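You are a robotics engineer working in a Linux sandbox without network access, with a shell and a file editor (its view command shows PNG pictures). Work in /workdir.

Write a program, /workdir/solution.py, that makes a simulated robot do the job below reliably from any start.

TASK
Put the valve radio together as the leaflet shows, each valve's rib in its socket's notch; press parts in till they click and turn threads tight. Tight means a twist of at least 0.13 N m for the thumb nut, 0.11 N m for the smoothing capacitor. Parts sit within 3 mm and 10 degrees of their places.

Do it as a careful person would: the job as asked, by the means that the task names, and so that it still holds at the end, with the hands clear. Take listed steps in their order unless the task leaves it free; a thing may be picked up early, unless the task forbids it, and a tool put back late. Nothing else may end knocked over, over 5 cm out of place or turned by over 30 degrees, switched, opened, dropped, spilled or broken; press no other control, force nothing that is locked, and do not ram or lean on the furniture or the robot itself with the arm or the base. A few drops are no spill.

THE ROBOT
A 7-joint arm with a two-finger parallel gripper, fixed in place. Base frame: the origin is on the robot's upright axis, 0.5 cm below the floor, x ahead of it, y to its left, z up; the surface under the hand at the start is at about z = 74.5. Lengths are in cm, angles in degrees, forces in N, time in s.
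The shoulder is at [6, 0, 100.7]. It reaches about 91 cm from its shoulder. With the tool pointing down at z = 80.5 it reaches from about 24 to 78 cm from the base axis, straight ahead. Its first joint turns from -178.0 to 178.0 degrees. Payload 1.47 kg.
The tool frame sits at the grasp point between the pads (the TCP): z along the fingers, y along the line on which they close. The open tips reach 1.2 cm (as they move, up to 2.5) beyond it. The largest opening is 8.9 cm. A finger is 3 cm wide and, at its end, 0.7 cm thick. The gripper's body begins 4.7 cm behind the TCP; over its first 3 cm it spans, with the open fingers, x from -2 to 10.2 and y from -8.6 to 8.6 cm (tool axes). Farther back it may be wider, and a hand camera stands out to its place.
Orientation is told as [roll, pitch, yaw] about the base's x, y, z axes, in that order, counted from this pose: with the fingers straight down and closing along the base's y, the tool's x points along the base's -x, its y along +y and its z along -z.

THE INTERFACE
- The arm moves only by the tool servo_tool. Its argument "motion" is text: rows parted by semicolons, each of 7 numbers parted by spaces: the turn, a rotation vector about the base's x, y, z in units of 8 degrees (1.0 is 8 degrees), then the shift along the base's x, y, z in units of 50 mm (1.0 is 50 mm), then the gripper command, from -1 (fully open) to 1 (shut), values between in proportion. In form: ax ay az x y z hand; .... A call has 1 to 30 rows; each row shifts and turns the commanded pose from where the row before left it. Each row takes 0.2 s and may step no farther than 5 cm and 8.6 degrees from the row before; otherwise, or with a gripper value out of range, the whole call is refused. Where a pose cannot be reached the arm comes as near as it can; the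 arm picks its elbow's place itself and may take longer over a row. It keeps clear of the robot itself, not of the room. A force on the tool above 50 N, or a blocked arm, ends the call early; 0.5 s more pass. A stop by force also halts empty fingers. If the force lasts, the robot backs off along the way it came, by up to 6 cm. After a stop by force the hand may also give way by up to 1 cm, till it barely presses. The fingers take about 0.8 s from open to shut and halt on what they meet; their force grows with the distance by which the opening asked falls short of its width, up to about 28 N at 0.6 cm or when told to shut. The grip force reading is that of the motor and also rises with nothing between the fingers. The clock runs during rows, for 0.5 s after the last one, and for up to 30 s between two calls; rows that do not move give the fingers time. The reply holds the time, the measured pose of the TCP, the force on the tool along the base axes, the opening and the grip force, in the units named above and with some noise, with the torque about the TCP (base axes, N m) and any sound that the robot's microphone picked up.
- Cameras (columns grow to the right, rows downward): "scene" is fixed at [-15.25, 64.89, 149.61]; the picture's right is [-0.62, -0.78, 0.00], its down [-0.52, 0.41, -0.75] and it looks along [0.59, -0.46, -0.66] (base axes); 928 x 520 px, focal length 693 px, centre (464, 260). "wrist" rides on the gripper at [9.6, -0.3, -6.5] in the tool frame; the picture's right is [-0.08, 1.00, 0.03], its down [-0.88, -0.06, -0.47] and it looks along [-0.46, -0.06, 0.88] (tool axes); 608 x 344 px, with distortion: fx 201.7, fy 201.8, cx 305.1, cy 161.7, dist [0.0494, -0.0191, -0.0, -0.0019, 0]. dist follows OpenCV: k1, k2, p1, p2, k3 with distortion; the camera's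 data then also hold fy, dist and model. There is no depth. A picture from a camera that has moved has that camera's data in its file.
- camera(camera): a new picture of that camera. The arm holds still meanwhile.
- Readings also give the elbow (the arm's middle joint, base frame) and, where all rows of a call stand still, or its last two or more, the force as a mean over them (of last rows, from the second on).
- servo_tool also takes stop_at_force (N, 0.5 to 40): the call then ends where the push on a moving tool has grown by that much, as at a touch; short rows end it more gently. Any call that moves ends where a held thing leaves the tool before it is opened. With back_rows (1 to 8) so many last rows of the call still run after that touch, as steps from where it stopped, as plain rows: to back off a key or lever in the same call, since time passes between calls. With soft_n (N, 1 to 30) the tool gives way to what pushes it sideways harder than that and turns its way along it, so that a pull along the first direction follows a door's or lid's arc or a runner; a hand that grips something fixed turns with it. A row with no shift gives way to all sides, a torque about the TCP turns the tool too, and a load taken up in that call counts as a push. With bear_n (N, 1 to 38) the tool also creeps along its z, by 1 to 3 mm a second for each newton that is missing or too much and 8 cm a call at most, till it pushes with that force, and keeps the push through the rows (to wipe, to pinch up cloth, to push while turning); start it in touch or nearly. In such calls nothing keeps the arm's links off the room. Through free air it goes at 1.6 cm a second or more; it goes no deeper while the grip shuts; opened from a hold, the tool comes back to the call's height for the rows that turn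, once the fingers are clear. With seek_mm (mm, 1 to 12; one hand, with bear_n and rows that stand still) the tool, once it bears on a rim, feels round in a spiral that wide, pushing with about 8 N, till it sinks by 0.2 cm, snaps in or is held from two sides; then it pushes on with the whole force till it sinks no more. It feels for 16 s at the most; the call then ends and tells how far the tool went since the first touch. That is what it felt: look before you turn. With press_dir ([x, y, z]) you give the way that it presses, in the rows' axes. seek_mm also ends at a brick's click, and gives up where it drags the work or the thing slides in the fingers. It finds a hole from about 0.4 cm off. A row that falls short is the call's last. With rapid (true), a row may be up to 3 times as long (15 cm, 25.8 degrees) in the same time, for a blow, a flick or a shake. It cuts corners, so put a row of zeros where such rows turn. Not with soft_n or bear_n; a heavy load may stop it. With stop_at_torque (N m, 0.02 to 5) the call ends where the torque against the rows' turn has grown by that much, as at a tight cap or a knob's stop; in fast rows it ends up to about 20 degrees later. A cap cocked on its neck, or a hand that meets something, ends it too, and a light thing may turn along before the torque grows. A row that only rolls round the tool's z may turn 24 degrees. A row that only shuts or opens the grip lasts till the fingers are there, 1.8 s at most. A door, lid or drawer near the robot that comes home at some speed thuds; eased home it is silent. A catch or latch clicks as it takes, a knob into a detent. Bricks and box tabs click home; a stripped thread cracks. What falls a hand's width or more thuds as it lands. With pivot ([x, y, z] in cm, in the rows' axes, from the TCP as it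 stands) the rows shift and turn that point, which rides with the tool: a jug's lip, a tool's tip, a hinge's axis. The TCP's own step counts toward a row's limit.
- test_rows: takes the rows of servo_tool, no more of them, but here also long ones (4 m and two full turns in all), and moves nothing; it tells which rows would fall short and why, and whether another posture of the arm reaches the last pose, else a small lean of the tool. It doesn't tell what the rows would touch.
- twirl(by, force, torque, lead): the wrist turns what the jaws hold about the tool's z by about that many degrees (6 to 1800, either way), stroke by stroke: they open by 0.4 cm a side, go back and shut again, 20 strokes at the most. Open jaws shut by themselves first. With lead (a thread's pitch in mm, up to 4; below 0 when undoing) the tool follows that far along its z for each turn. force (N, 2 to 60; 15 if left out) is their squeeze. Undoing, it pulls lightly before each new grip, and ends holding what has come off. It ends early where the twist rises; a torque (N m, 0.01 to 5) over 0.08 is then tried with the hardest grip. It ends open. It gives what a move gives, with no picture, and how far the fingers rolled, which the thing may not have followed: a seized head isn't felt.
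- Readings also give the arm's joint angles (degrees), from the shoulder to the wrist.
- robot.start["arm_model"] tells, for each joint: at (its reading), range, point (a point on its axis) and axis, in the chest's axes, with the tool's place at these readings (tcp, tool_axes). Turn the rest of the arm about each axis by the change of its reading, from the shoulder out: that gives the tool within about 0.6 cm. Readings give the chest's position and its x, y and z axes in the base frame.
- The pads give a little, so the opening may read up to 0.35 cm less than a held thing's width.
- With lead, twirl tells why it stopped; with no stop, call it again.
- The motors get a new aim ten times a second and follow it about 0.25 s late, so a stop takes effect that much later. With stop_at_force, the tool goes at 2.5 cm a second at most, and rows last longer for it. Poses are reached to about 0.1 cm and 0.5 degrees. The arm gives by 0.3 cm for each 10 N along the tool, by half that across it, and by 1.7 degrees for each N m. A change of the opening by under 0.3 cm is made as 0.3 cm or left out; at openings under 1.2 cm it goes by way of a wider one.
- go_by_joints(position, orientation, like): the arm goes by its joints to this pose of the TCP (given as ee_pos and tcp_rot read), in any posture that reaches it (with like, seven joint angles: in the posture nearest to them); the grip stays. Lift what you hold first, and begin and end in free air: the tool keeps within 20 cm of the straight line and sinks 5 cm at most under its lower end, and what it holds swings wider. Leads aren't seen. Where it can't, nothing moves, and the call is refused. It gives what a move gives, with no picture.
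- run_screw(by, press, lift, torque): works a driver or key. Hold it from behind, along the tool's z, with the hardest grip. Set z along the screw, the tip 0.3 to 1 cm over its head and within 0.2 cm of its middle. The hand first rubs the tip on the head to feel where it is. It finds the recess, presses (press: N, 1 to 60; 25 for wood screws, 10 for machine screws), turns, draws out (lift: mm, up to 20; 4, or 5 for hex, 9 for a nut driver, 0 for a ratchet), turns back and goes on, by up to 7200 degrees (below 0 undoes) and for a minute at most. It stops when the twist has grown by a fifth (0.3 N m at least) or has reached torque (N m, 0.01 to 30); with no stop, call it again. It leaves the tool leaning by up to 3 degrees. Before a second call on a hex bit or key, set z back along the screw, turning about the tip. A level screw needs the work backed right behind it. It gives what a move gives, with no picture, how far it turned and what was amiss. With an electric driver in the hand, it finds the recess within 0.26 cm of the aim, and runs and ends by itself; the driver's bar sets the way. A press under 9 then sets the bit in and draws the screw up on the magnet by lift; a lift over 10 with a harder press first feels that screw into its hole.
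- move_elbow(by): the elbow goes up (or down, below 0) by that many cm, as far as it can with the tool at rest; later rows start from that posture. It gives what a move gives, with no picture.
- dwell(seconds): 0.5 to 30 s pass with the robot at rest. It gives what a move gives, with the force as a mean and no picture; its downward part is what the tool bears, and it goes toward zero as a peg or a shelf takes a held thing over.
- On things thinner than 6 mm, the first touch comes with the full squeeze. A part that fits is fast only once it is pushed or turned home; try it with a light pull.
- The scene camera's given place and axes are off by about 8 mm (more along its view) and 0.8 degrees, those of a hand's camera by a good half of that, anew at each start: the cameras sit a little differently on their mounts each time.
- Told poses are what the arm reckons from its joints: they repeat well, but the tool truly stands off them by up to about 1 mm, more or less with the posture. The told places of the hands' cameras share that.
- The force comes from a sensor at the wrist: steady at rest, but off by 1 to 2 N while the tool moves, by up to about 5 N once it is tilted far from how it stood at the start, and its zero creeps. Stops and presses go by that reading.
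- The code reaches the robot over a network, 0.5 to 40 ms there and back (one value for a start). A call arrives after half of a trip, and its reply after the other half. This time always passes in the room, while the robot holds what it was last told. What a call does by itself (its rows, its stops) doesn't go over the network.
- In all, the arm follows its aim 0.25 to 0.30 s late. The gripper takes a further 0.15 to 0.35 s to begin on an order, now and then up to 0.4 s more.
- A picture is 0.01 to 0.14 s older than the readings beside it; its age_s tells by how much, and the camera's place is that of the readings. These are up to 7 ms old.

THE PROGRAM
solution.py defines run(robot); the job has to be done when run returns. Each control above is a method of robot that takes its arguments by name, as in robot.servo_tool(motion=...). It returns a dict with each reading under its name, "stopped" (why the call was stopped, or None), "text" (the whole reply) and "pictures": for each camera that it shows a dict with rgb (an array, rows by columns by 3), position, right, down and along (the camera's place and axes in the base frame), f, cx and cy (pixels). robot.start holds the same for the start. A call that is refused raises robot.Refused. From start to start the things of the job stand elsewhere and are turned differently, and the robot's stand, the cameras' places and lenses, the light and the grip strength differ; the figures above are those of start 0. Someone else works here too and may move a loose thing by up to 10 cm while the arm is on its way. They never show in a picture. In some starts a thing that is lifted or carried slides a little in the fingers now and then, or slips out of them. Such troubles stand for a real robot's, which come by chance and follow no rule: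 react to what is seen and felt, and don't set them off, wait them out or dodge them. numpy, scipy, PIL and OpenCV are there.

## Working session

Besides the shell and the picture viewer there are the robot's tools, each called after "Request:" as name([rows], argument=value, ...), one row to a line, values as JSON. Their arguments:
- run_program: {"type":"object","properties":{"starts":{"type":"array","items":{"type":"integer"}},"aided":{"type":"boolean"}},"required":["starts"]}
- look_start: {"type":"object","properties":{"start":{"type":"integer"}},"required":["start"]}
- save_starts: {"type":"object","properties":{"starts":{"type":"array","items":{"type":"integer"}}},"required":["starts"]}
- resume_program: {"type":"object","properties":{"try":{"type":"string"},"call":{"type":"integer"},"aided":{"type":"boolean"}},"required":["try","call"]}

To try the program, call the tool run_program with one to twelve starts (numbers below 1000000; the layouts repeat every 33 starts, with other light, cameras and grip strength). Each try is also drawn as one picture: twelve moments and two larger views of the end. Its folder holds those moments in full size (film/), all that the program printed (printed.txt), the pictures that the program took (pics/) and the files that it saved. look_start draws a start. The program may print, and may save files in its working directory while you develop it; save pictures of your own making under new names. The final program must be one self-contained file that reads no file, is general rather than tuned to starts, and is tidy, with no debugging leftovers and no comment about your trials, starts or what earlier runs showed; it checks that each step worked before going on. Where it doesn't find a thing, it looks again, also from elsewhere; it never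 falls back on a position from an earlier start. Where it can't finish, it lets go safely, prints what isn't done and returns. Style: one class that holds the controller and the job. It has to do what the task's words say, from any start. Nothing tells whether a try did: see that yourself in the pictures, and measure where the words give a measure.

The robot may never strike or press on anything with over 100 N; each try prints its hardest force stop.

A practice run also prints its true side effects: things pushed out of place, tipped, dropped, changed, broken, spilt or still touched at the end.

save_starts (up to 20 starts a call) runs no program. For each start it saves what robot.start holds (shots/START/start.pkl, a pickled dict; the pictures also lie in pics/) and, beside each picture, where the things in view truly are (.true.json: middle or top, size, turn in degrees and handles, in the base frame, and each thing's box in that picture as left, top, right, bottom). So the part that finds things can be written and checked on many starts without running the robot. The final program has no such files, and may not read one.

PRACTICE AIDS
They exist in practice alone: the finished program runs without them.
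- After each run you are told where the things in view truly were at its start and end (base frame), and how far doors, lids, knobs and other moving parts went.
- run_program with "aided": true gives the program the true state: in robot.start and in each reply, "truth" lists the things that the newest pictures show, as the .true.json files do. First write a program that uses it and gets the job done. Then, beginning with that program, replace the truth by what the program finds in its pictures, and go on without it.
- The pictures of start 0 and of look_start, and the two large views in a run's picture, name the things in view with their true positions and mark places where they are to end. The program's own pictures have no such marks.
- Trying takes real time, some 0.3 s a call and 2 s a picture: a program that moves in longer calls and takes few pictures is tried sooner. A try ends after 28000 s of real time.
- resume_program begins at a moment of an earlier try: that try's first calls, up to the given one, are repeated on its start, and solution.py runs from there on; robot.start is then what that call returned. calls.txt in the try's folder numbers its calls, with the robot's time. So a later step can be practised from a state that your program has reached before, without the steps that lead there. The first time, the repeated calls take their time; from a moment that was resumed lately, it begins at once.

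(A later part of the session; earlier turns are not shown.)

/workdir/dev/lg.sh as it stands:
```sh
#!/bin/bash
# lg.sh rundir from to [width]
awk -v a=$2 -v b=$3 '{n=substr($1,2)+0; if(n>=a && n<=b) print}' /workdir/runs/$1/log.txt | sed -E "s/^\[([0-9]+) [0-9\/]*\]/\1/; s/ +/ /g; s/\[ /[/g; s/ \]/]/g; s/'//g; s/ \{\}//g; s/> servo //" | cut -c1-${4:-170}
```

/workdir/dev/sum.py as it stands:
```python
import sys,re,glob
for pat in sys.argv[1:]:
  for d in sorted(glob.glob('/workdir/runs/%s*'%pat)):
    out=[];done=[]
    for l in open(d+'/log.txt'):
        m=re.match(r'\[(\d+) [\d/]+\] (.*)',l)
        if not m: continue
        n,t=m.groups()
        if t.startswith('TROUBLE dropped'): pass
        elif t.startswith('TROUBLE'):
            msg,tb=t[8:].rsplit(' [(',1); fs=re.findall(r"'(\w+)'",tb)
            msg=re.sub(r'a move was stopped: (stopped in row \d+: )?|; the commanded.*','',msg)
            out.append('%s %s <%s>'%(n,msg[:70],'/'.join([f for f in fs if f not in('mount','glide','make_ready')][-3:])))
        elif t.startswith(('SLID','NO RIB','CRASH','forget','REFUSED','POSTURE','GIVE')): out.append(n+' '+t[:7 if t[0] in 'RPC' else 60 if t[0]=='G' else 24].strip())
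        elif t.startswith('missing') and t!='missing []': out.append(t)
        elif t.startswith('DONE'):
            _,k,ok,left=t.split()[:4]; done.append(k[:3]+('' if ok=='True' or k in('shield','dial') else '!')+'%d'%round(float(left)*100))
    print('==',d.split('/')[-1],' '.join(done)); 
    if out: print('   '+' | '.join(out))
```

Request:
run_program(starts=[200,201,202,203,204,205,206,207,122,153,148,113], aided=true)

```text
start 200: the program ran to its end; ended at 1938 s after 1076 calls; force stops 0; side effects: none; picture: runs/028_start200/film.png
truly, at the start (base frame, cm): radio chassis middle [46.7, 3.9, 77.9], turned -110.0 degrees; round shield middle [65.3, 19.7, 76.6], turned 86.0 degrees; round shield middle [38.3, 32.5, 76.6], turned 105.0 degrees; dial plate middle [40.4, -32.4, 75.0], turned -4.0 degrees; grey radio valve middle [42.9, 45.5, 74.7], turned 104.0 degrees; grey radio valve middle [34.5, 23.2, 74.7], turned 21.0 degrees; red radio valve middle [54.5, 27.6, 74.8], turned 90.0 degrees; gold radio valve middle [31.3, 16.4, 75.0], turned 65.0 degrees; clear radio valve middle [63.8, 41.3, 75.1], turned -66.0 degrees; square coil can middle [44.0, 53.4, 74.9], turned 80.0 degrees; cream knob middle [28.7, 4.1, 74.4], turned 39.0 degrees; thumb nut middle [30.2, -1.0, 74.1], turned 30.0 degrees; square coil can middle [45.1, 31.4, 74.9], turned 68.0 degrees; cream knob middle [59.7, 31.8, 74.4], turned 141.0 degrees; thumb nut middle [26.6, -34.5, 74.1], turned -71.0 degrees; smoothing capacitor middle [58.8, -17.8, 74.8], turned 77.0 degrees
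truly, at the end (base frame, cm): radio chassis middle [46.6, 3.9, 77.9], turned -110.0 degrees; round shield middle [57.1, 14.4, 80.3], turned 97.0 degrees; round shield middle [55.2, 8.8, 80.3], turned 35.0 degrees; dial plate middle [42.6, 9.4, 80.6], turned -110.0 degrees; red radio valve middle [53.1, 3.3, 80.4], turned -112.0 degrees; gold radio valve middle [51.1, -2.2, 80.8], turned -112.0 degrees; clear radio valve middle [42.4, -7.7, 81.2], turned -112.0 degrees; square coil can middle [48.7, 8.1, 80.1], turned 160.0 degrees; cream knob middle [44.7, 15.3, 81.9], turned -101.0 degrees; thumb nut middle [38.8, -0.7, 81.4], turned -4.0 degrees; square coil can middle [50.7, 13.7, 80.1], turned -110.0 degrees; cream knob middle [40.4, 3.5, 81.9], turned 91.0 degrees; thumb nut middle [46.2, 19.5, 81.4], turned -65.0 degrees; smoothing capacitor middle [46.6, 2.6, 80.4], turned 136.0 degrees; voltage link middle [44.8, -2.3, 78.8], turned -111.0 degrees; cartridge fuse middle [36.6, -5.7, 78.4], turned -110.0 degrees
real 1906 cpu 108

start 201: the program ran to its end; ended at 2030 s after 1086 calls; force stops 0; side effects: none; picture: runs/028_start201/film.png
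truly, at the start (base frame, cm): radio chassis middle [38.9, 15.9, 78.3], turned -79.0 degrees; round shield middle [28.0, 38.4, 77.0], turned 4.0 degrees; round shield middle [48.8, 60.8, 77.0], turned -79.0 degrees; dial plate middle [50.3, -17.9, 75.2], turned 21.0 degrees; grey radio valve middle [43.8, 52.8, 75.0], turned 20.0 degrees; grey radio valve middle [26.8, 58.4, 75.0], turned 96.0 degrees; red radio valve middle [30.8, 51.6, 75.2], turned 44.0 degrees; gold radio valve middle [22.3, 46.4, 75.4], turned -92.0 degrees; clear radio valve middle [18.5, 61.2, 75.4], turned 42.0 degrees; square coil can middle [21.0, 17.0, 75.3], turned -171.0 degrees; cream knob middle [20.2, 37.7, 74.7], turned 48.0 degrees; thumb nut middle [33.4, -16.4, 74.4], turned -34.0 degrees; square coil can middle [39.2, 40.6, 75.3], turned 174.0 degrees; cream knob middle [23.0, 33.6, 74.7], turned -76.0 degrees; thumb nut middle [28.3, 2.0, 74.4], turned -54.0 degrees; smoothing capacitor middle [54.4, 8.5, 75.2], turned -72.0 degrees
truly, at the end (base frame, cm): radio chassis middle [38.9, 15.9, 78.3], turned -79.0 degrees; round shield middle [42.5, 30.6, 80.7], turned 5.0 degrees; round shield middle [43.7, 24.7, 80.7], turned -99.0 degrees; dial plate middle [32.3, 18.6, 81.1], turned -79.0 degrees; red radio valve middle [44.8, 18.8, 80.8], turned -81.0 degrees; gold radio valve middle [46.0, 12.9, 81.2], turned -81.0 degrees; clear radio valve middle [41.3, 3.5, 81.7], turned -79.0 degrees; square coil can middle [38.4, 20.6, 80.5], turned 101.0 degrees; cream knob middle [33.6, 12.2, 82.4], turned -30.0 degrees; thumb nut middle [30.3, 29.2, 81.9], turned 37.0 degrees; square coil can middle [37.3, 26.6, 80.5], turned 101.0 degrees; cream knob middle [31.2, 24.8,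 82.4], turned -36.0 degrees; thumb nut middle [34.5, 7.8, 81.9], turned -22.0 degrees; smoothing capacitor middle [39.6, 14.7, 80.9], turned -166.0 degrees; voltage link middle [40.6, 9.5, 79.3], turned 102.0 degrees; cartridge fuse middle [35.2, 2.2, 78.8], turned -79.0 degrees
real 2056 cpu 109

start 202: the program ran to its end; ended at 1943 s after 1074 calls; force stops 0; side effects: none; picture: runs/028_start202/film.png
truly, at the start (base frame, cm): radio chassis middle [45.8, 9.8, 79.5], turned -95.0 degrees; round shield middle [53.6, 35.3, 78.1], turned 115.0 degrees; round shield middle [48.1, 60.5, 78.1], turned 134.0 degrees; dial plate middle [48.4, -29.3, 76.3], turned -178.0 degrees; grey radio valve middle [63.2, 25.4, 76.1], turned 156.0 degrees; grey radio valve middle [33.9, 34.1, 76.1], turned 138.0 degrees; red radio valve middle [40.9, 40.6, 76.2], turned -55.0 degrees; gold radio valve middle [61.7, 10.6, 76.4], turned 49.0 degrees; clear radio valve middle [36.2, 60.5, 76.5], turned -113.0 degrees; square coil can middle [60.3, 49.9, 76.3], turned 7.0 degrees; cream knob middle [51.7, 53.3, 75.8], turned -138.0 degrees; thumb nut middle [58.3, -13.0, 75.4], turned -87.0 degrees; square coil can middle [55.1, 43.3, 76.3], turned -10.0 degrees; cream knob middle [47.4, 43.2, 75.8], turned -141.0 degrees; thumb nut middle [31.1, -7.3, 75.4], turned -82.0 degrees; smoothing capacitor middle [62.6, -0.2, 76.2], turned -118.0 degrees
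truly, at the end (base frame, cm): radio chassis middle [45.8, 9.8, 79.5], turned -95.0 degrees; round shield middle [53.7, 23.4, 82.0], turned 79.0 degrees; round shield middle [53.1, 17.2, 82.0], turned 40.0 degrees; dial plate middle [40.1, 14.1, 82.4], turned -95.0 degrees; red radio valve middle [52.6, 10.9, 82.1], turned -98.0 degrees; gold radio valve middle [52.1, 4.7, 82.5], turned -98.0 degrees; clear radio valve middle [44.6, -3.4, 83.0], turned -96.0 degrees; square coil can middle [46.7, 14.6, 81.8], turned 85.0 degrees; cream knob middle [39.5, 7.6, 83.8], turned 107.0 degrees; thumb nut middle [41.1, 25.6, 83.2], turned -66.0 degrees; square coil can middle [47.3, 20.9, 81.8], turned -5.0 degrees; cream knob middle [40.7, 20.9, 83.8], turned -176.0 degrees; thumb nut middle [39.1, 2.8, 83.2], turned 5.0 degrees; smoothing capacitor middle [46.2, 8.3, 82.2], turned 127.0 degrees; voltage link middle [45.7, 2.9, 80.5], turned -95.0 degrees; cartridge fuse middle [38.2, -2.9, 80.1], turned -95.0 degrees
real 1932 cpu 109

start 203: the program ran to its end; ended at 2016 s after 1124 calls; force stops 0; side effects: none; picture: runs/028_start203/film.png
truly, at the start (base frame, cm): radio chassis middle [46.0, -1.6, 78.0], turned -88.0 degrees; round shield middle [62.4, -0.1, 76.6], turned 103.0 degrees; round shield middle [71.3, 33.9, 76.6], turned -82.0 degrees; dial plate middle [46.5, -38.1, 74.9], turned -174.0 degrees; grey radio valve middle [52.1, 45.4, 74.6], turned 59.0 degrees; grey radio valve middle [51.4, 28.5, 74.6], turned -24.0 degrees; red radio valve middle [32.9, 26.6, 74.8], turned 173.0 degrees; gold radio valve middle [61.4, 28.0, 75.0], turned 74.0 degrees; clear radio valve middle [31.4, 15.9, 75.1], turned 12.0 degrees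; square coil can middle [42.5, 39.2, 74.9], turned -24.0 degrees; cream knob middle [45.7, 18.9, 74.3], turned 74.0 degrees; thumb nut middle [27.1, -41.9, 74.0], turned -83.0 degrees; square coil can middle [44.9, 29.6, 74.9], turned -37.0 degrees; cream knob middle [28.0, -32.7, 74.3], turned -171.0 degrees; thumb nut middle [52.0, 20.2, 74.0], turned -59.0 degrees; smoothing capacitor middle [27.7, -15.8, 74.8], turned -175.0 degrees
truly, at the end (base frame, cm): radio chassis middle [46.0, -1.6, 78.0], turned -88.0 degrees; round shield middle [52.2, 12.9, 80.5], turned 115.0 degrees; round shield middle [52.5, 6.6, 80.5], turned -87.0 degrees; dial plate middle [39.8, 2.1, 80.9], turned -88.0 degrees; red radio valve middle [52.6, 0.3, 80.7], turned -86.0 degrees; gold radio valve middle [52.8, -5.9, 81.1], turned -89.0 degrees; clear radio valve middle [46.4, -14.7, 81.5], turned -86.0 degrees; square coil can middle [46.3, 3.3, 80.3], turned -88.0 degrees; cream knob middle [40.0, -4.5, 82.3], turned -124.0 degrees; thumb nut middle [40.1, -9.2, 81.7], turned -88.0 degrees; square coil can middle [46.1, 9.6, 80.3], turned 92.0 degrees; cream knob middle [39.6, 8.8, 82.3], turned -124.0 degrees; thumb nut middle [39.5, 13.5, 81.7], turned -34.0 degrees; smoothing capacitor middle [46.5, -3.0, 80.7], turned 150.0 degrees; voltage link middle [46.7, -8.5, 79.0], turned 92.0 degrees; cartridge fuse middle [39.9, -15.1, 78.6], turned 92.0 degrees
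real 1997 cpu 103

start 204: the program did not end by itself; ended at 1594 s after 994 calls; force stops 0; side effects: none; picture: runs/028_start204/film.png
truly, at the start (base frame, cm): radio chassis middle [40.1, 14.7, 77.9], turned -84.0 degrees; round shield middle [21.8, 51.5, 76.5], turned -117.0 degrees; round shield middle [50.0, 62.0, 76.5], turned -95.0 degrees; dial plate middle [56.2, -23.8, 74.8], turned -169.0 degrees; grey radio valve middle [61.3, 20.3, 74.6], turned 33.0 degrees; grey radio valve middle [30.4, 61.8, 74.6], turned 125.0 degrees; red radio valve middle [54.8, 45.1, 74.7], turned -35.0 degrees; gold radio valve middle [23.5, 21.1, 74.9], turned 157.0 degrees; clear radio valve middle [37.8, 41.9, 75.0], turned 160.0 degrees; square coil can middle [60.0, 37.5, 74.8], turned 29.0 degrees; cream knob middle [27.4, 42.9, 74.2], turned 167.0 degrees; thumb nut middle [28.3, 35.1, 73.9], turned -132.0 degrees; square coil can middle [59.9, 56.0, 74.8], turned 157.0 degrees; cream knob middle [61.9, 13.3, 74.2], turned -79.0 degrees; thumb nut middle [57.3, 4.3, 73.9], turned -170.0 degrees; smoothing capacitor middle [63.7, -12.2, 74.7], turned -142.0 degrees
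truly, at the end (base frame, cm): radio chassis middle [40.1, 14.7, 77.9], turned -84.0 degrees; round shield middle [45.2, 29.3, 80.4], turned -120.0 degrees; dial plate middle [56.2, -23.8, 74.8], turned -169.0 degrees; voltage link middle [31.3, -8.6, 74.6], turned -104.0 degrees; cartridge fuse middle [40.1, -13.7, 75.7], turned 109.0 degrees; dial rest middle [55.8, -23.5, 74.0], turned -16.0 degrees; parts block middle [46.0, -11.7, 74.6], turned -71.0 degrees

start 205: the program ran to its end; ended at 1934 s after 1065 calls; force stops 0; side effects: none; picture: runs/028_start205/film.png
truly, at the start (base frame, cm): radio chassis middle [34.7, 35.0, 78.8], turned -37.0 degrees; round shield middle [42.4, 46.7, 77.4], turned 103.0 degrees; round shield middle [3.8, 66.0, 77.4], turned 116.0 degrees; dial plate middle [62.8, 2.8, 75.7], turned 59.0 degrees; grey radio valve middle [17.3, 51.2, 75.5], turned 107.0 degrees; grey radio valve middle [25.3, 82.0, 75.4], turned 99.0 degrees; red radio valve middle [0.9, 50.1, 75.6], turned 61.0 degrees; gold radio valve middle [34.5, 65.3, 75.8], turned -41.0 degrees; clear radio valve middle [12.4, 73.3, 75.8], turned 50.0 degrees; square coil can middle [18.5, 29.3, 75.7], turned 31.0 degrees; cream knob middle [62.4, 28.0, 75.2], turned 121.0 degrees; thumb nut middle [-1.1, 58.6, 74.9], turned -3.0 degrees; square coil can middle [22.7, 60.6, 75.7], turned 21.0 degrees; cream knob middle [13.2, 58.0, 75.2], turned -180.0 degrees; thumb nut middle [57.8, 27.2, 74.9], turned 43.0 degrees; smoothing capacitor middle [30.5, 14.1, 75.6], turned 78.0 degrees
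truly, at the end (base frame, cm): radio chassis middle [34.7, 35.0, 78.8], turned -37.0 degrees; round shield middle [27.4, 48.6, 81.2], turned 124.0 degrees; round shield middle [32.2, 44.9, 81.2], turned 81.0 degrees; dial plate middle [28.1, 32.6, 81.6], turned -37.0 degrees; red radio valve middle [37.2, 41.2, 81.4], turned -35.0 degrees; gold radio valve middle [42.0, 37.6, 81.7], turned -37.0 degrees; clear radio valve middle [44.9, 27.4, 82.2], turned -37.0 degrees; square coil can middle [26.2, 41.9, 81.0], turned -37.0 degrees; cream knob middle [22.9, 36.5, 82.9], turned 125.0 degrees; thumb nut middle [36.9, 26.0, 82.4], turned -7.0 degrees; square coil can middle [31.1, 38.3, 81.0], turned 53.0 degrees; cream knob middle [33.3, 28.7, 82.9], turned 124.0 degrees; thumb nut middle [19.2, 39.2, 82.4], turned 83.0 degrees; smoothing capacitor middle [36.0, 34.6, 81.4], turned 121.0 degrees; voltage link middle [40.3, 31.4, 79.8], turned -37.0 degrees; cartridge fuse middle [41.2, 22.3, 79.3], turned -37.0 degrees
real 2024 cpu 100

start 206: the program ran to its end; ended at 2108 s after 1198 calls; force stops 0; side effects: none; picture: runs/028_start206/film.png
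truly, at the start (base frame, cm): radio chassis middle [29.8, 38.4, 79.8], turned -59.0 degrees; round shield middle [10.6, 77.5, 78.3], turned -64.0 degrees; round shield middle [32.4, 70.8, 78.3], turned -136.0 degrees; dial plate middle [52.7, 7.1, 76.4], turned 34.0 degrees; grey radio valve middle [41.5, 51.4, 76.3], turned -87.0 degrees; grey radio valve middle [-0.1, 68.8, 76.3], turned 3.0 degrees; red radio valve middle [11.5, 66.0, 76.4], turned 31.0 degrees; gold radio valve middle [10.7, 41.7, 76.6], turned -19.0 degrees; clear radio valve middle [21.5, 78.1, 76.7], turned -37.0 degrees; square coil can middle [45.5, 44.6, 76.5], turned 56.0 degrees; cream knob middle [22.5, 61.7, 75.9], turned 156.0 degrees; thumb nut middle [16.5, 33.7, 75.6], turned -107.0 degrees; square coil can middle [6.0, 57.1, 76.5], turned 0.0 degrees; cream knob middle [36.1, 61.9, 75.9], turned -130.0 degrees; thumb nut middle [31.8, 10.3, 75.6], turned -100.0 degrees; smoothing capacitor middle [50.2, 36.9, 76.4], turned -18.0 degrees
truly, at the end (base frame, cm): radio chassis middle [29.8, 38.4, 79.8], turned -59.0 degrees; round shield middle [31.5, 49.1, 82.4], turned -30.0 degrees; round shield middle [28.3, 54.8, 82.4], turned -116.0 degrees; dial plate middle [22.2, 38.8, 82.8], turned -60.0 degrees; grey radio valve middle [28.1, 54.8, 82.0], turned -58.0 degrees; grey radio valve middle [31.5, 49.1, 82.0], turned -59.0 degrees; red radio valve middle [34.9, 43.5, 82.6], turned -60.0 degrees; gold radio valve middle [38.2, 37.9, 83.0], turned -59.0 degrees; clear radio valve middle [36.8, 26.6, 83.5], turned -61.0 degrees; square coil can middle [24.3, 48.7, 82.2], turned 121.0 degrees; cream knob middle [18.7, 44.7, 84.2], turned 117.0 degrees; thumb nut middle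 [28.3, 28.5, 83.7], turned -10.0 degrees; square coil can middle [27.7, 43.1, 82.2], turned -149.0 degrees; cream knob middle [25.8, 32.7, 84.2], turned -169.0 degrees; thumb nut middle [16.2, 49.0, 83.7], turned -162.0 degrees; smoothing capacitor middle [31.0, 37.4, 82.6], turned -68.0 degrees
real 2075 cpu 118

start 207: the program ran to its end; ended at 1686 s after 958 calls; force stops 0; side effects: none; picture: runs/028_start207/film.png
truly, at the start (base frame, cm): radio chassis middle [43.1, 5.9, 78.8], turned -92.0 degrees; round shield middle [37.8, 44.4, 77.4], turned 147.0 degrees; round shield middle [53.7, 49.6, 77.4], turned -169.0 degrees; dial plate middle [51.7, -33.1, 75.5], turned -164.0 degrees; grey radio valve middle [27.9, 14.6, 75.3], turned -101.0 degrees; grey radio valve middle [46.4, 39.9, 75.3], turned 14.0 degrees; red radio valve middle [68.3, 37.8, 75.4], turned 95.0 degrees; gold radio valve middle [59.4, 30.3, 75.7], turned -179.0 degrees; clear radio valve middle [59.3, 19.4, 75.8], turned -97.0 degrees; square coil can middle [50.5, 29.5, 75.5], turned -4.0 degrees; cream knob middle [31.7, 27.5, 75.0], turned 15.0 degrees; thumb nut middle [29.6, -9.6, 74.6], turned -118.0 degrees; square coil can middle [38.8, 30.1, 75.5], turned -147.0 degrees; cream knob middle [31.5, 34.5, 75.0], turned -124.0 degrees; thumb nut middle [40.8, -42.1, 74.6], turned -75.0 degrees; smoothing capacitor middle [29.2, -20.0, 75.4], turned -79.0 degrees
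truly, at the end (base frame, cm): radio chassis middle [43.1, 5.9, 78.8], turned -92.0 degrees; round shield middle [50.4, 20.5, 81.4], turned 135.0 degrees; round shield middle [50.2, 14.0, 81.4], turned 105.0 degrees; dial plate middle [36.9, 10.2, 81.8], turned -92.0 degrees; red radio valve middle [50.0, 7.5, 81.6], turned -90.0 degrees; gold radio valve middle [49.8, 1.0, 82.0], turned -94.0 degrees; clear radio valve middle [42.7, -7.7, 82.5], turned -92.0 degrees; square coil can middle [43.9, 17.4, 81.2], turned -2.0 degrees; cream knob middle [37.1, 17.0, 83.2], turned -136.0 degrees; thumb nut middle [36.6, -1.7, 82.7], turned 3.0 degrees; square coil can middle [43.7, 10.9, 81.2], turned -92.0 degrees; cream knob middle [36.7, 3.2, 83.2], turned 164.0 degrees; thumb nut middle [37.2, 21.9, 82.7], turned 31.0 degrees; smoothing capacitor middle [43.5, 4.4, 81.6], turned 116.0 degrees; voltage link middle [43.4, -1.3, 79.9], turned 88.0 degrees; cartridge fuse middle [36.0, -7.7, 79.4], turned 88.0 degrees
real 1744 cpu 91

start 122: the program ran to its end; ended at 1946 s after 1077 calls; force stops 0; side effects: none; picture: runs/028_start122/film.png
truly, at the start (base frame, cm): radio chassis middle [41.0, 30.6, 78.0], turned -59.0 degrees; round shield middle [28.1, 58.6, 76.7], turned 56.0 degrees; round shield middle [17.5, 71.3, 76.7], turned 71.0 degrees; dial plate middle [66.8, 2.5, 75.1], turned 20.0 degrees; grey radio valve middle [17.3, 52.8, 74.8], turned 161.0 degrees; grey radio valve middle [53.3, 51.2, 74.8], turned 37.0 degrees; red radio valve middle [43.3, 61.4, 74.9], turned -55.0 degrees; gold radio valve middle [52.9, 39.9, 75.0], turned -122.0 degrees; clear radio valve middle [37.6, 68.6, 75.2], turned -108.0 degrees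; square coil can middle [10.6, 56.9, 75.0], turned -52.0 degrees; cream knob middle [21.6, 76.0, 74.5], turned -159.0 degrees; thumb nut middle [54.0, -5.8, 74.1], turned -124.0 degrees; square coil can middle [49.2, 46.0, 75.0], turned 114.0 degrees; cream knob middle [31.2, 48.9, 74.5], turned 107.0 degrees; thumb nut middle [51.1, -2.5, 74.1], turned -71.0 degrees; smoothing capacitor middle [58.2, 9.7, 77.4], turned 47.0 degrees
truly, at the end (base frame, cm): radio chassis middle [41.0, 30.6, 78.0], turned -59.0 degrees; round shield middle [39.4, 45.7, 80.4], turned 36.0 degrees; round shield middle [42.5, 40.5, 80.4], turned -28.0 degrees; dial plate middle [34.0, 31.0, 80.8], turned -60.0 degrees; grey radio valve middle [42.5, 40.5, 80.1], turned -62.0 degrees; red radio valve middle [45.6, 35.3, 80.6], turned -62.0 degrees; gold radio valve middle [48.7, 30.1, 80.9], turned -59.0 degrees; clear radio valve middle [47.4, 19.7, 81.4], turned -60.0 degrees; square coil can middle [39.0, 34.9, 80.2], turned 30.0 degrees; cream knob middle [37.3, 25.4, 82.1], turned 62.0 degrees; thumb nut middle [28.5, 40.3, 81.6], turned -108.0 degrees; square coil can middle [35.9, 40.1, 80.2], turned 31.0 degrees; cream knob middle [30.8, 36.4, 82.1], turned 47.0 degrees; thumb nut middle [39.6, 21.5, 81.6], turned -74.0 degrees; smoothing capacitor middle [42.1, 29.7, 80.6], turned -92.0 degrees; voltage link middle [44.7, 25.2, 79.0], turned -59.0 degrees
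real 2056 cpu 105

start 153: the program ran to its end; ended at 1966 s after 1069 calls; force stops 0; side effects: none; picture: runs/028_start153/film.png
truly, at the start (base frame, cm): radio chassis middle [41.9, -3.9, 79.6], turned -98.0 degrees; round shield middle [46.4, 39.1, 78.2], turned -42.0 degrees; round shield middle [74.4, 28.3, 78.2], turned -55.0 degrees; dial plate middle [44.1, -42.3, 76.4], turned 5.0 degrees; grey radio valve middle [58.4, -11.3, 76.2], turned -39.0 degrees; grey radio valve middle [27.3, 7.9, 76.1], turned 43.0 degrees; red radio valve middle [60.6, 15.9, 76.3], turned -9.0 degrees; gold radio valve middle [59.6, 27.4, 76.5], turned 108.0 degrees; clear radio valve middle [50.0, 18.0, 76.6], turned -49.0 degrees; square coil can middle [40.2, 31.4, 76.4], turned 174.0 degrees; cream knob middle [27.3, -27.4, 75.8], turned 29.0 degrees; thumb nut middle [55.1, 39.4, 75.5], turned 165.0 degrees; square coil can middle [34.8, 36.8, 76.4], turned 8.0 degrees; cream knob middle [39.2, 42.4, 75.8], turned -110.0 degrees; thumb nut middle [39.8, -50.0, 75.5], turned 39.0 degrees; smoothing capacitor middle [53.5, -27.9, 76.3], turned 135.0 degrees
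truly, at the end (base frame, cm): radio chassis middle [41.9, -3.9, 79.6], turned -98.0 degrees; round shield middle [50.8, 9.9, 82.3], turned -60.0 degrees; round shield middle [49.9, 3.4, 82.3], turned -112.0 degrees; dial plate middle [36.2, 0.9, 82.6], turned -98.0 degrees; red radio valve middle [49.0, -3.0, 82.4], turned -94.0 degrees; gold radio valve middle [48.1, -9.5, 82.8], turned -96.0 degrees; clear radio valve middle [40.0, -17.4, 83.3], turned -95.0 degrees; square coil can middle [44.0, 7.5, 82.1], turned -98.0 degrees; cream knob middle [37.1, 7.9, 84.1], turned 113.0 degrees; thumb nut middle [34.6, -10.7, 83.5], turned -36.0 degrees; square coil can middle [43.1, 1.1, 82.1], turned -98.0 degrees; cream knob middle [35.2, -5.9, 84.1], turned 152.0 degrees; thumb nut middle [37.8, 12.7, 83.5], turned 40.0 degrees; smoothing capacitor middle [42.2, -5.4, 82.5], turned -143.0 degrees; voltage link middle [41.4, -11.0, 80.7], turned 82.0 degrees; cartridge fuse middle [33.4, -16.6, 80.2], turned 82.0 degrees
real 1999 cpu 104

start 148: the program ran to its end; ended at 1962 s after 1078 calls; force stops 0; side effects: none; picture: runs/028_start148/film.png
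truly, at the start (base frame, cm): radio chassis middle [42.9, 3.3, 78.0], turned -102.0 degrees; round shield middle [64.1, 25.9, 76.6], turned -100.0 degrees; round shield middle [38.3, 49.6, 76.6], turned 32.0 degrees; dial plate middle [47.2, -41.7, 74.8], turned -13.0 degrees; grey radio valve middle [60.0, 13.6, 74.6], turned -147.0 degrees; grey radio valve middle [76.7, 16.3, 74.6], turned -91.0 degrees; red radio valve middle [45.6, 28.0, 74.7], turned -18.0 degrees; gold radio valve middle [29.6, 6.2, 74.9], turned -10.0 degrees; clear radio valve middle [54.8, 26.3, 75.0], turned 6.0 degrees; square coil can middle [51.1, 37.4, 74.8], turned -19.0 degrees; cream knob middle [27.3, -14.2, 74.3], turned 74.0 degrees; thumb nut middle [58.5, 34.1, 73.9], turned 29.0 degrees; square coil can middle [63.5, 42.5, 74.8], turned -6.0 degrees; cream knob middle [54.6, -9.6, 74.3], turned -146.0 degrees; thumb nut middle [42.8, 34.5, 73.9], turned 176.0 degrees; smoothing capacitor middle [52.7, -21.6, 74.7], turned -114.0 degrees
truly, at the end (base frame, cm): radio chassis middle [42.8, 3.3, 78.0], turned -102.0 degrees; round shield middle [52.4, 15.8, 80.5], turned -142.0 degrees; round shield middle [51.0, 9.7, 80.5], turned -10.0 degrees; dial plate middle [37.8, 8.3, 80.8], turned -102.0 degrees; red radio valve middle [49.7, 3.6, 80.6], turned -105.0 degrees; gold radio valve middle [48.4, -2.5, 81.0], turned -105.0 degrees; clear radio valve middle [40.1, -9.5, 81.5], turned -103.0 degrees; square coil can middle [45.7, 14.1, 80.3], turned -12.0 degrees; cream knob middle [39.1, 14.9, 82.2], turned 113.0 degrees; thumb nut middle [35.4, -2.7, 81.7], turned -144.0 degrees; square coil can middle [44.4, 8.0, 80.3], turned -12.0 degrees; cream knob middle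 [36.3, 1.9, 82.2], turned 132.0 degrees; smoothing capacitor middle [43.0, 1.8, 80.7], turned 86.0 degrees; voltage link middle [41.9, -3.5, 79.0], turned -102.0 degrees; cartridge fuse middle [33.8, -8.3, 78.5], turned -102.0 degrees; parts block middle [35.2, -25.3, 74.6], turned -122.0 degrees
real 1973 cpu 105

start 113: the program ran to its end; ended at 1822 s after 1009 calls; force stops 0; side effects: none; picture: runs/028_start113/film.png
truly, at the start (base frame, cm): radio chassis middle [46.5, 21.2, 79.0], turned -67.0 degrees; round shield middle [25.9, 48.4, 77.7], turned -139.0 degrees; round shield middle [42.2, 46.4, 77.7], turned -157.0 degrees; dial plate middle [68.7, -7.6, 76.1], turned 47.0 degrees; grey radio valve middle [26.8, 25.0, 75.8], turned 108.0 degrees; grey radio valve middle [60.0, 30.3, 75.8], turned 176.0 degrees; red radio valve middle [28.7, 40.4, 75.9], turned -167.0 degrees; gold radio valve middle [14.1, 50.6, 76.1], turned 64.0 degrees; clear radio valve middle [17.5, 42.9, 76.2], turned 63.0 degrees; square coil can middle [22.0, 37.4, 76.0], turned 30.0 degrees; cream knob middle [51.0, -6.7, 75.5], turned 23.0 degrees; thumb nut middle [54.6, -13.2, 75.2], turned -95.0 degrees; square coil can middle [50.0, 63.6, 76.0], turned 44.0 degrees; cream knob middle [31.6, 59.8, 75.5], turned 108.0 degrees; thumb nut middle [38.9, 58.4, 75.2], turned 104.0 degrees; smoothing capacitor middle [76.3, 9.9, 75.9], turned -70.0 degrees
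truly, at the end (base frame, cm): radio chassis middle [46.5, 21.2, 79.0], turned -67.0 degrees; round shield middle [49.4, 30.8, 81.5], turned -146.0 degrees; round shield middle [47.0, 36.3, 81.5], turned -163.0 degrees; dial plate middle [39.8, 22.4, 81.8], turned -67.0 degrees; grey radio valve middle [49.3, 30.8, 81.1], turned -72.0 degrees; red radio valve middle [51.7, 25.3, 81.6], turned -69.0 degrees; gold radio valve middle [54.1, 19.8, 81.9], turned -66.0 degrees; clear radio valve middle [51.5, 9.7, 82.4], turned -64.0 degrees; square coil can middle [42.7, 31.3, 81.3], turned -66.0 degrees; cream knob middle [37.2, 28.3, 83.1], turned 174.0 degrees; thumb nut middle [35.4, 32.4, 82.6], turned 69.0 degrees; square coil can middle [45.1, 25.7, 81.3], turned 23.0 degrees; cream knob middle [42.2, 16.5, 83.1], turned 122.0 degrees; thumb nut middle [44.0, 12.4, 82.6], turned -135.0 degrees; smoothing capacitor middle [47.5, 20.2, 81.6], turned -127.0 degrees; voltage link middle [49.6, 15.4, 80.0], turned -67.0 degrees
real 1869 cpu 96
```

```bash
cd /workdir && python3 dev/sum.py 028; ls runs/028_start204 | grep -v '^[pf][0-9]' | head -40; tail -5 runs/028_start204/log.txt; cat runs/028_start204/printed.txt | tail -5; tail -3 runs/028_start204/calls.txt | cut -c1-300
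```

```text
== 028_start113 gre2 gre5 red0 gol4 cle-2 shi-5 shi-4 can0 can-1 cap-5 fus-2 plu3 dia-6 nut-6 nut-5 kno-1 kno-1
== 028_start122 gre8 gre7 red5 gol3 cle0 shi-3 shi-1 can4 can2 cap-4 fus7 plu0 dia-6 nut-7 nut-8 kno7 kno5
   113 the grey is not in the fingers as it should be <insert/take/check_grip> | 602 SLID | 808 SLID
== 028_start148 gre4 gre3 red2 gol1 cle1 shi-3 shi-5 can2 can3 cap-3 fus-2 plu8 dia-7 nut-9 nut-6 kno4 kno0
== 028_start153 gre2 gre3 red3 gol0 cle0 shi-2 shi-4 can-2 can1 cap-2 fus-5 plu5 dia-6 nut-4 nut-5 kno-2 kno-2
== 028_start200 gre-5 gre-1 red0 gol0 cle-3 shi-3 shi-5 can-5 can-2 cap-3 fus-14 plu6 dia-3 nut-2 nut-2 kno-8 kno-8
== 028_start201 gre4 gre4 red4 gol0 cle-2 shi-3 shi-3 can0 can-2 cap-2 fus-1 plu5 dia-4 nut-4 nut-4 kno2 kno0
== 028_start202 gre4 gre3 red1 gol3 cle1 shi-3 shi-3 can-2 can5 cap-4 fus-4 plu7 dia-4 nut-6 nut-6 kno-2 kno-4
   500 the held thing left the tool <insert/put_down/travel> | 604 SLID | 778 the held thing left the tool <insert/put_down> | 860 SLID
== 028_start203 gre4 gre3 red0 gol2 cle0 shi-3 shi-1 can-2 can0 cap-3 fus-2 plu6 dia-6 nut-4 nut-3 kno-3 kno-2
   289 the held thing left the tool <insert/put_down/travel> | 872 the chassis is not where it was <insert/lead_in> | 970 the held thing left the tool <insert/travel>
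== 028_start204 gre-1 gre0 red1 gol-1 cle-1 shi-3 shi-6 can-6 can-5 cap-2
   793 the fuse is not in the fingers as it should be <insert/take/check_grip> | 829 the fuse is not in the fingers as it should be <insert/take/check_grip> | 877 the fuse is not in the fingers as it should be <insert/take/check_grip>
== 028_start205 gre0 gre3 red3 gol2 cle1 shi-5 shi-3 can-3 can1 cap-3 fus1 plu4 dia-6 nut-3 nut-4 kno0 kno-3
== 028_start206 gre3 gre2 red1 gol2 cle1 shi-3 shi-2 can0 can0 cap-1 fus-2 plu6 dia-5 nut-3 nut-3 kno3 kno-3
   519 the held thing left the tool <insert/put_down/travel> | 748 the held thing left the tool <insert/put_down/travel> | 973 SLID
== 028_start207 gre-4 gre-2 red1 gol-1 cle0 shi-6 shi-5 can-5 can-6 cap-1 fus-7 plu8 dia-2 nut-3 nut-2 kno-9 kno3
calls.txt
close.pkl
film
film.png
fronts.pkl
high.pkl
log.txt
low.pkl
pics
printed.txt
replies.txt
s0129.pkl
s0153.pkl
s0186.pkl
s0216.pkl
s0248.pkl
s0288.pkl
s0322.pkl
s0345.pkl
s0379.pkl
s0405.pkl
s0438.pkl
s0470.pkl
s0489.pkl
s0522.pkl
s0540.pkl
s0560.pkl
s0597.pkl
s0615.pkl
s0633.pkl
s0670.pkl
s0688.pkl
s0713.pkl
s0733.pkl
s0786.pkl
s0822.pkl
s0870.pkl
solution.py
state.pkl
t0793.pkl
[916 1492/1315] look fuse [(0.33, 0.16, 93)] [10.41 74.08 73.85] 
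[931 1511/1329] look fuse [(0.28, 0.12, 91)] [15.96 52.8  73.85] 
[937 1522/1337] look fuse [(0.27, 0.14, 90)] [12.91 64.59 73.87] 
[943 1532/1343] look fuse [(0.25, 0.1, 89)] [14.34 60.55 73.94] 
[949 1541/1349] look fuse [(0.21, 0.2, 89)] [10.99 78.32 73.83] 
992 1593.0 s servo_tool
993 1593.7 s servo_tool
994 1593.8 s camera
```

```bash
cd /workdir && dev/lg.sh 028_start204 735 995 170 | tail -70; cat runs/028_start204/printed.txt; free -g; cat src/h_parts.py
```

```text
737 last look 0.86 [0.01 0.]
744 in hand capacitor 0.93 0.95 [0.03 0. 0.03] [-0.02 0.64 0.]
744 chassis 0.47 0.85 [-0.02 -0.] -0.02
746 LEFT capacitor 0.53 of 0.87
748 {bear_n: 3} z 84.62 F [-1.1 0. 1.8] T [0.16 -0.05 -0.31] open 2.66
749 {bear_n: 5, stop_at_torque: 0.12} z 84.53 F [-1.6 -2.2 4.5] T [0.15 0.02 0.02] open 2.66
751 > move_ {by: 10} z 84.53 F [-0.3 -0.6 -1.1] T [0.11 -0.04 0.] open 3.56 {out of reach, approached as far as the arm can: row 1}
753 > twirl {by: 165, force: 20, lead: 1.2, torque: 0.16} z 84.19 F [-0.2 -0.8 -1.1] T [0.13 -0.02 0.] open 4.03 {fingers rolled: 165.0, strokes: 2}
754 > move_ {by: 10} z 84.19 F [-0.4 -0.7 -1.1] T [0.13 -0.04 0.] open 4.03 {out of reach, approached as far as the arm can: row 1}
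756 > twirl {by: 165, force: 20, lead: 1.2, torque: 0.16} z 84.42 F [-0.4 -0.8 -1.] T [0.14 -0.05 -0.01] open 4.03 {fingers rolled: 165.0, strokes: 2}
757 > move_ {by: 10} z 84.42 F [-0.3 -0.8 -1.] T [0.14 -0.04 0.] open 4.03 {out of reach, approached as far as the arm can: row 1}
759 > twirl {by: 165, force: 20, lead: 1.2, torque: 0.16} z 84.47 F [-0.5 -0.9 -1.1] T [0.15 -0.05 0.] open 3.92 {fingers rolled: 165.0, strokes: 2}
760 > move_ {by: 10} z 84.47 F [-0.4 -0.8 -0.9] T [0.14 -0.06 0.] open 3.92 {out of reach, approached as far as the arm can: row 1}
762 > twirl {by: 165, force: 20, lead: 1.2, torque: 0.16} z 84.39 F [-0.6 -0.8 -1.] T [0.14 -0.07 0.] open 4.03 {fingers rolled: 165.0, strokes: 2}
763 > move_ {by: 10} z 84.39 F [-0.5 -0.8 -1.] T [0.14 -0.06 0.] open 4.03 {out of reach, approached as far as the arm can: row 1}
765 > twirl {by: 165, force: 20, lead: 1.2, torque: 0.16} z 84.41 F [-0.4 -0.7 -1.1] T [0.12 -0.05 0.] open 3.96 {fingers rolled: 165.0, strokes: 2}
766 > move_ {by: 10} z 84.42 F [-0.4 -0.7 -1.1] T [0.11 -0.05 0.] open 3.96 {out of reach, approached as far as the arm can: row 1}
768 > twirl {by: 165, force: 20, lead: 1.2, torque: 0.16} z 84.51 F [-0.5 -0.6 -0.8] T [0.11 -0.05 0.] open 3.92 {fingers rolled: 165.0, strokes: 2}
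769 > move_ {by: 10} z 84.51 F [-0.5 -0.6 -0.9] T [0.1 -0.06 0.] open 3.92 {out of reach, approached as far as the arm can: row 1}
771 > twirl {by: 165, force: 20, lead: 1.2, torque: 0.16} z 84.48 F [-0.6 -0.7 -0.8] T [0.11 -0.08 0.] open 4.03 {stopped: the twist at the wrist rose to the torque asked
777 top at -0.02
778 DONE capacitor True -0.02
786 look fuse [(0.13, 0.24, 89)] [11.03 78.33 73.76] 
786 plan fuse 6.81 lean 20.0 20.0 to [27.56 52.12 73.86] 90.0
790 last look 0.2 [0.14 0.19]
793 TROUBLE the fuse is not in the fingers as it should be [(mount, 1962), (insert, 1935), (make_ready, 1818), (take, 1741), (check_grip, 1745)]
800 chassis 0.46 0.91 [-0.02 -0.03] -0.02
816 look fuse [(0.23, 0.25, 82)] [11.34 78.43 73.25] 
816 stock fuse 0.25 [11.34 78.43 73.25] 82.45
822 look fuse [(0.24, 0.22, 89)] [11.08 78.34 73.74] 
822 plan fuse 9.1 lean 20.0 20.0 to [27.56 52.12 73.86] 90.0
826 last look 0.24 [0.12 0.19]
829 TROUBLE the fuse is not in the fingers as it should be [(mount, 1962), (insert, 1935), (make_ready, 1818), (take, 1741), (check_grip, 1745)]
836 chassis 0.46 0.92 [-0.01 0.01] -0.01
852 look fuse [(0.22, 0.11, 90)] [12.48 66.16 73.85] 
858 look fuse [(0.19, 0.13, 88)] [14.69 58. 73.86] 
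864 look fuse [(-1.0, 0.23, 91)] [13.32 58.99 73.64] 
864 stock fuse 0.23 [13.32 58.99 73.64] 91.13
870 look fuse [(-1.0, 0.2, 94)] [13.26 58.55 73.73] 
870 plan fuse 5.98 lean 0.0 10.0 to [35.05 1.06 78.49] 90.0
874 last look 0.29 [0.4 -0.06]
877 TROUBLE the fuse is not in the fingers as it should be [(mount, 1962), (insert, 1937), (take, 1741), (check_grip, 1745)]
883 chassis 0.52 0.88 [0.05 0.] 0.03
898 look fuse [(0.31, 0.16, 89)] [26.08 81.79 73.86] 
904 look fuse [(0.26, 0.22, 90)] [11.27 78.34 73.19] 
910 look fuse [(0.26, 0.23, 89)] [11.02 78.32 73.73] 
910 stock fuse 0.23 [11.02 78.32 73.73] 89.12
916 look fuse [(0.33, 0.16, 93)] [10.41 74.08 73.85] 
931 look fuse [(0.28, 0.12, 91)] [15.96 52.8 73.85] 
937 look fuse [(0.27, 0.14, 90)] [12.91 64.59 73.87] 
943 look fuse [(0.25, 0.1, 89)] [14.34 60.55 73.94] 
949 look fuse [(0.21, 0.2, 89)] [10.99 78.32 73.83] 
               total        used        free      shared  buff/cache   available
Mem:               3           0           2           0           1           3
Swap:              0           0           0
    def middle(self, thing):
        return apply(thing.pose, MODELS[thing.kind].middle * self.scale)

    def refine(self, thing, pictures, reaches=(9, 5, 3, 2), spread=None, frame=None):
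        """A thing's pose as the pictures show it, with a grade from 0 to 1 for how well it fits."""
        model, size, middle = MODELS[thing.kind], grow(self.scale), self.middle(thing)
        if len(pictures) > 1:
            pictures = [p for p in pictures if sample(p, p.cover, middle[None, None])[1].all()]
        pictures = sorted(pictures, key=lambda p: norm(p.pose[:3, 3] - middle))[:4]
        if not pictures:
            return Record(kind=thing.kind, pose=thing.pose, grade=0.0, support=0.0, views=0)
        others = [self.around(picture, thing) for picture in pictures]
        if spread is None:
            tilt = 0.01 if lean(thing.pose[:3, 2]) < 1 else 6
            askew = self.on_deck(middle) or (thing.kind == "dial" and self.setbacks)
            spread = (1, 1, 0.8, 15, 15, 12) if askew else (1, 1, 0.2, tilt, tilt, 12)
        frame = shift(middle) if frame is None else frame

        def moved(x):
            return frame @ shift(x[:3]) @ turn(x[3:]) @ inv(frame) @ thing.pose

        paints, colours = colours_seen(pictures, model, thing.pose @ size, others)
        local = self.palette.colours.copy()
        for paint in np.unique(paints):
            local[paint] = 0.3 * local[paint] + 0.7 * np.median(colours[paints == paint], 0)
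        fit = fit_edges(pictures, model, lambda x, picture: inv(picture.pose) @ moved(x) @ size,
                        others, spread, palette_of(local), reaches)
        paints, colours = colours_seen(pictures, model, moved(fit.x) @ size, others)
        grade = fit.support * agreement(paints, colours, self.chart)
        return Record(kind=thing.kind, pose=moved(fit.x), grade=grade, support=fit.support, views=len(pictures), fit=fit)  #dev
        return Record(kind=thing.kind, pose=moved(fit.x), grade=grade, support=fit.support,
                      views=len(pictures))

    def map_table(self, pictures):
        """Notes where the table is bare, and how far each point lies inside its edge."""
        self.plan = level_grid(self.chassis.pose[:2, 3], 75, 0.5, self.table)
        image = plan_view(pictures, [picture.image for picture in pictures], self.plan, 16)[0]
        miss = (tones(cv2.blur(image, (3, 3))) - tones(self.palette.colours[0])) / (0.6, 0.09, 0.12)
        labels = ndimage.label(ndimage.binary_opening(norm(miss) < 1, iterations=3))[0]
        bare = labels == np.bincount(labels[labels > 0]).argmax()
        top = cv2.fillConvexPoly(0 * np.uint8(bare), cv2.convexHull(cv2.findNonZero(np.uint8(bare))), 1)
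        self.inland = (ndimage.distance_transform_edt(top) - ndimage.distance_transform_edt(1 - top)) / 2

    def from_edge(self, points):
        at = (points - self.plan[0, 0]) / 0.5
        return ndimage.map_coordinates(self.inland, [at[..., 1], at[..., 0]], order=1, mode="nearest")

    def over(self, thing, points):
        """Which of the points lie within a thing's outline, as seen from above."""
        local = apply(inv(thing.pose), points)[..., :2] / self.scale
        return np.all(np.abs(local) < MODELS[thing.kind].high[:2], -1)

    def on_deck(self, points):
        return self.over(self.chassis, points)

    def grounds(self, grid, fallen=False):
        """What a part may rest on: paint, height, and the points of the grid that are open."""
        behind = np.array([apply(inv(board.pose), grid) for board in self.loose("leaflet")])
        hidden = np.any((behind[..., 2] < 1) & (np.abs(behind[..., 0]) < 16), 0)
        grounds = [("table", 0.0, (self.from_edge(grid) > 0.4) & ~hidden)]
        for thing in self.things:
            if thing.kind == "block":
                grounds.append(("wood", BLOCK_TOP, self.over(thing, grid)))
            elif fallen and thing.kind == "chassis":
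                grounds.append(("deck", DECK + 0.3, self.over(thing, grid)))
            elif fallen and thing.kind == "dial":
                height = 7.9 if hasattr(thing, "seat") else REST_TOP + 0.5
                grounds.append(("brown", height, self.over(thing, grid)))
        for _, height, inside in grounds:
            points = grid.reshape(-1, 1, 3) + (height * self.scale + 1.6) * Z
            inside &= self.room(points, 0.0, slack=99).reshape(inside.shape) > 0.4
        return [ground for ground in grounds if ground[2].any()]

    def foreseen(self, picture):
        """The paints that each pixel may show, by what is known to be about there."""
        scene = [self.shown(picture, thing) for thing in self.things
                 if thing.kind not in ("leaflet", "wall")]
        paints = cast(scene, self.lens.rays.reshape(-1, 3))[1].reshape(self.lens.rays.shape[:2])
        paints = cv2.resize(np.uint8(paints), self.lens.size, interpolation=cv2.INTER_NEAREST)
        return np.array([np.roll(paints, (u, v), (0, 1)) for u in (-2, 2) for v in (-2, 2)])

    def candidates(self, kinds, pictures, middle, half, spare=2, fallen=False):
        """Graded guesses, the best first, at parts of these kinds round a point of the table."""
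        step = 0.3 if half > 9 else 0.2
        grid = level_grid(middle, half, step, self.table)
        codes = [colour_codes(picture.image) for picture in pictures]
        known = [self.foreseen(picture) for picture in pictures]
        novel = [1 - 0.85 * self.chart[pair].max(0) for pair in zip(known, codes)]

        @functools.cache
        def layer(faint, paint, height):
            def plan(maps):
                return plan_view(pictures, maps, grid + height * Z, 2 if "dial" in kinds else 6)[0]

            if faint and list(PAINTS)[paint] in PALE:
                bare = plan(np.float32(~paints.any(0)) for paints in known)
                return bare * relief(plan(picture.image for picture in pictures), step)
            return plan(self.chart[paint, code] * weight for code, weight in zip(codes, novel))

        found = []
        grounds = self.grounds(grid, fallen) if pictures else []
        for kind, (ground, floor, allowed) in itertools.product(set(kinds), grounds):
            faint = fallen and ground == "table" and kind in ("knob", "fuse")
            count = kinds.count(kind) + spare * (ground in ("table", "deck")) + faint * half // 3
            layers = functools.partial(layer, faint)
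            for rest, odds in stances(kind, ground, fallen):
                rest = grow(self.scale) @ shift(floor * Z) @ rest
                for score, pose in propose(kind, rest, layers, grid, allowed,
                                           self.palette.contrast[PAINT[ground]], count):
                    guess = self.refine(Record(kind=kind, pose=pose @ grow(1 / self.scale)), pictures)
                    guess.rank = guess.grade * score * odds
                    guess.score = score  #dev
                    found.append(guess)
        return sorted(found, key=lambda guess: -guess.rank)

    def missing(self):
        kinds = list(KIT)
        for thing in self.things:
            if thing.kind in kinds:
                kinds.remove(thing.kind)
        return kinds

    def is_new(self, guess):
        """Whether a guess is of a missing kind and clear of the things that are known."""
        model = MODELS[guess.kind]
        spine = np.linspace(0.2, 0.8, 3)[:, None] * (model.high - model.low) * Z + model.low * Z
        spine = apply(guess.pose, spine * self.scale)[None]
        below = [thing for thing in self.things if thing.kind in ("block", "chassis")]
        return guess.kind in self.missing() and self.room(spine, 0.0, below, 99)[0] > 0

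    def take_stock(self, pictures, middle, half):
        """Adds the missing things that the pictures show; a doubtful one gets a close look."""
        for least, kinds, spare in ((0.5, LARGE, 2), (0.1, LARGE, 2), (0.52, KIT, 2), (0.2, KIT, 3),
                                    (0.1, KIT, 5)):
            kinds, misses = [kind for kind in self.missing() if kind in kinds], []
            for guess in kinds and self.candidates(kinds, pictures, middle, half, spare,
                                                   self.setbacks > 0):
                at = self.middle(guess)
                tried = [norm(at - place) < 3 for kind, place in misses if kind == guess.kind]
                if guess.grade > least and self.is_new(guess) and not any(tried) and len(tried) < 3:
                    if guess.grade < 0.5 or guess.views < 2 or guess.kind == "clear":
                        misses.append((guess.kind, at))
                        guess = self.close_look(guess)
                    if guess and self.is_new(guess):
                        self.things.append(guess)
                        log("stock", guess.kind, guess.grade, self.middle(guess), lean(guess.pose[:3, 2]))  #dev

    def close_views(self, thing):
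        """Pictures from near by, towards a lying part's two ends or from both sides."""
        middle, axis = self.middle(thing), thing.pose[:3, 2]
        bearing = heading(axis) if lean(axis) > 45 else heading(middle - self.shoulder) + 90
        away = 13 + 0.6 * norm(MODELS[thing.kind].high - MODELS[thing.kind].middle)
        return self.looks((middle, away, bearing, slant) for slant in (32, -32))

    def close_look(self, guess, again=True):
        """The thing that is near a guess, if close pictures show one of its kind."""
        known = any(guess is thing for thing in self.things)
        self.things.append(guess)
        pictures = self.close_views(guess)
        self.forget(guess)
        large = guess.kind in LARGE
        best = self.refine(guess, pictures)
        for found in self.candidates([guess.kind], pictures, self.middle(guess), 16 if large else 7,
                                     0 if large else 1, self.setbacks > 0)[:1]:
            best = found if found.grade > best.grade - 0.1 else best
        keep_look(self, guess, pictures, best)  #dev
        aslant = abs(best.pose[:3, 2] @ guess.pose[:3, 2]) < 0.8
        moved = aslant or norm(self.middle(best) - self.middle(guess)) > 2
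        if best.grade < LEAST_GRADE.get(guess.kind, 0.33) * (0.7 if known and not moved else 1):
            return None
        best.pictures = pictures
        return self.close_look(best, False) if again and moved else best

    def survey(self, offset=0.0):
        """Looks over the table round the chassis, row by row, for whatever is missing."""
        spots = [(x * way + offset, y + offset / 2, 0) for y, way in ((-10, 1), (7, -1), (24, 1))
                 for x in (-46, -24, -2, 20, 42)]
        pictures = self.looks((spot, 26) for spot in apply(self.chassis.pose, spots))
        self.map_table(pictures + self.overview)
        if not offset: keep("low", pictures); keep_state(self)  #dev
        self.take_stock(pictures, self.chassis.pose[:3, 3], 64)
```

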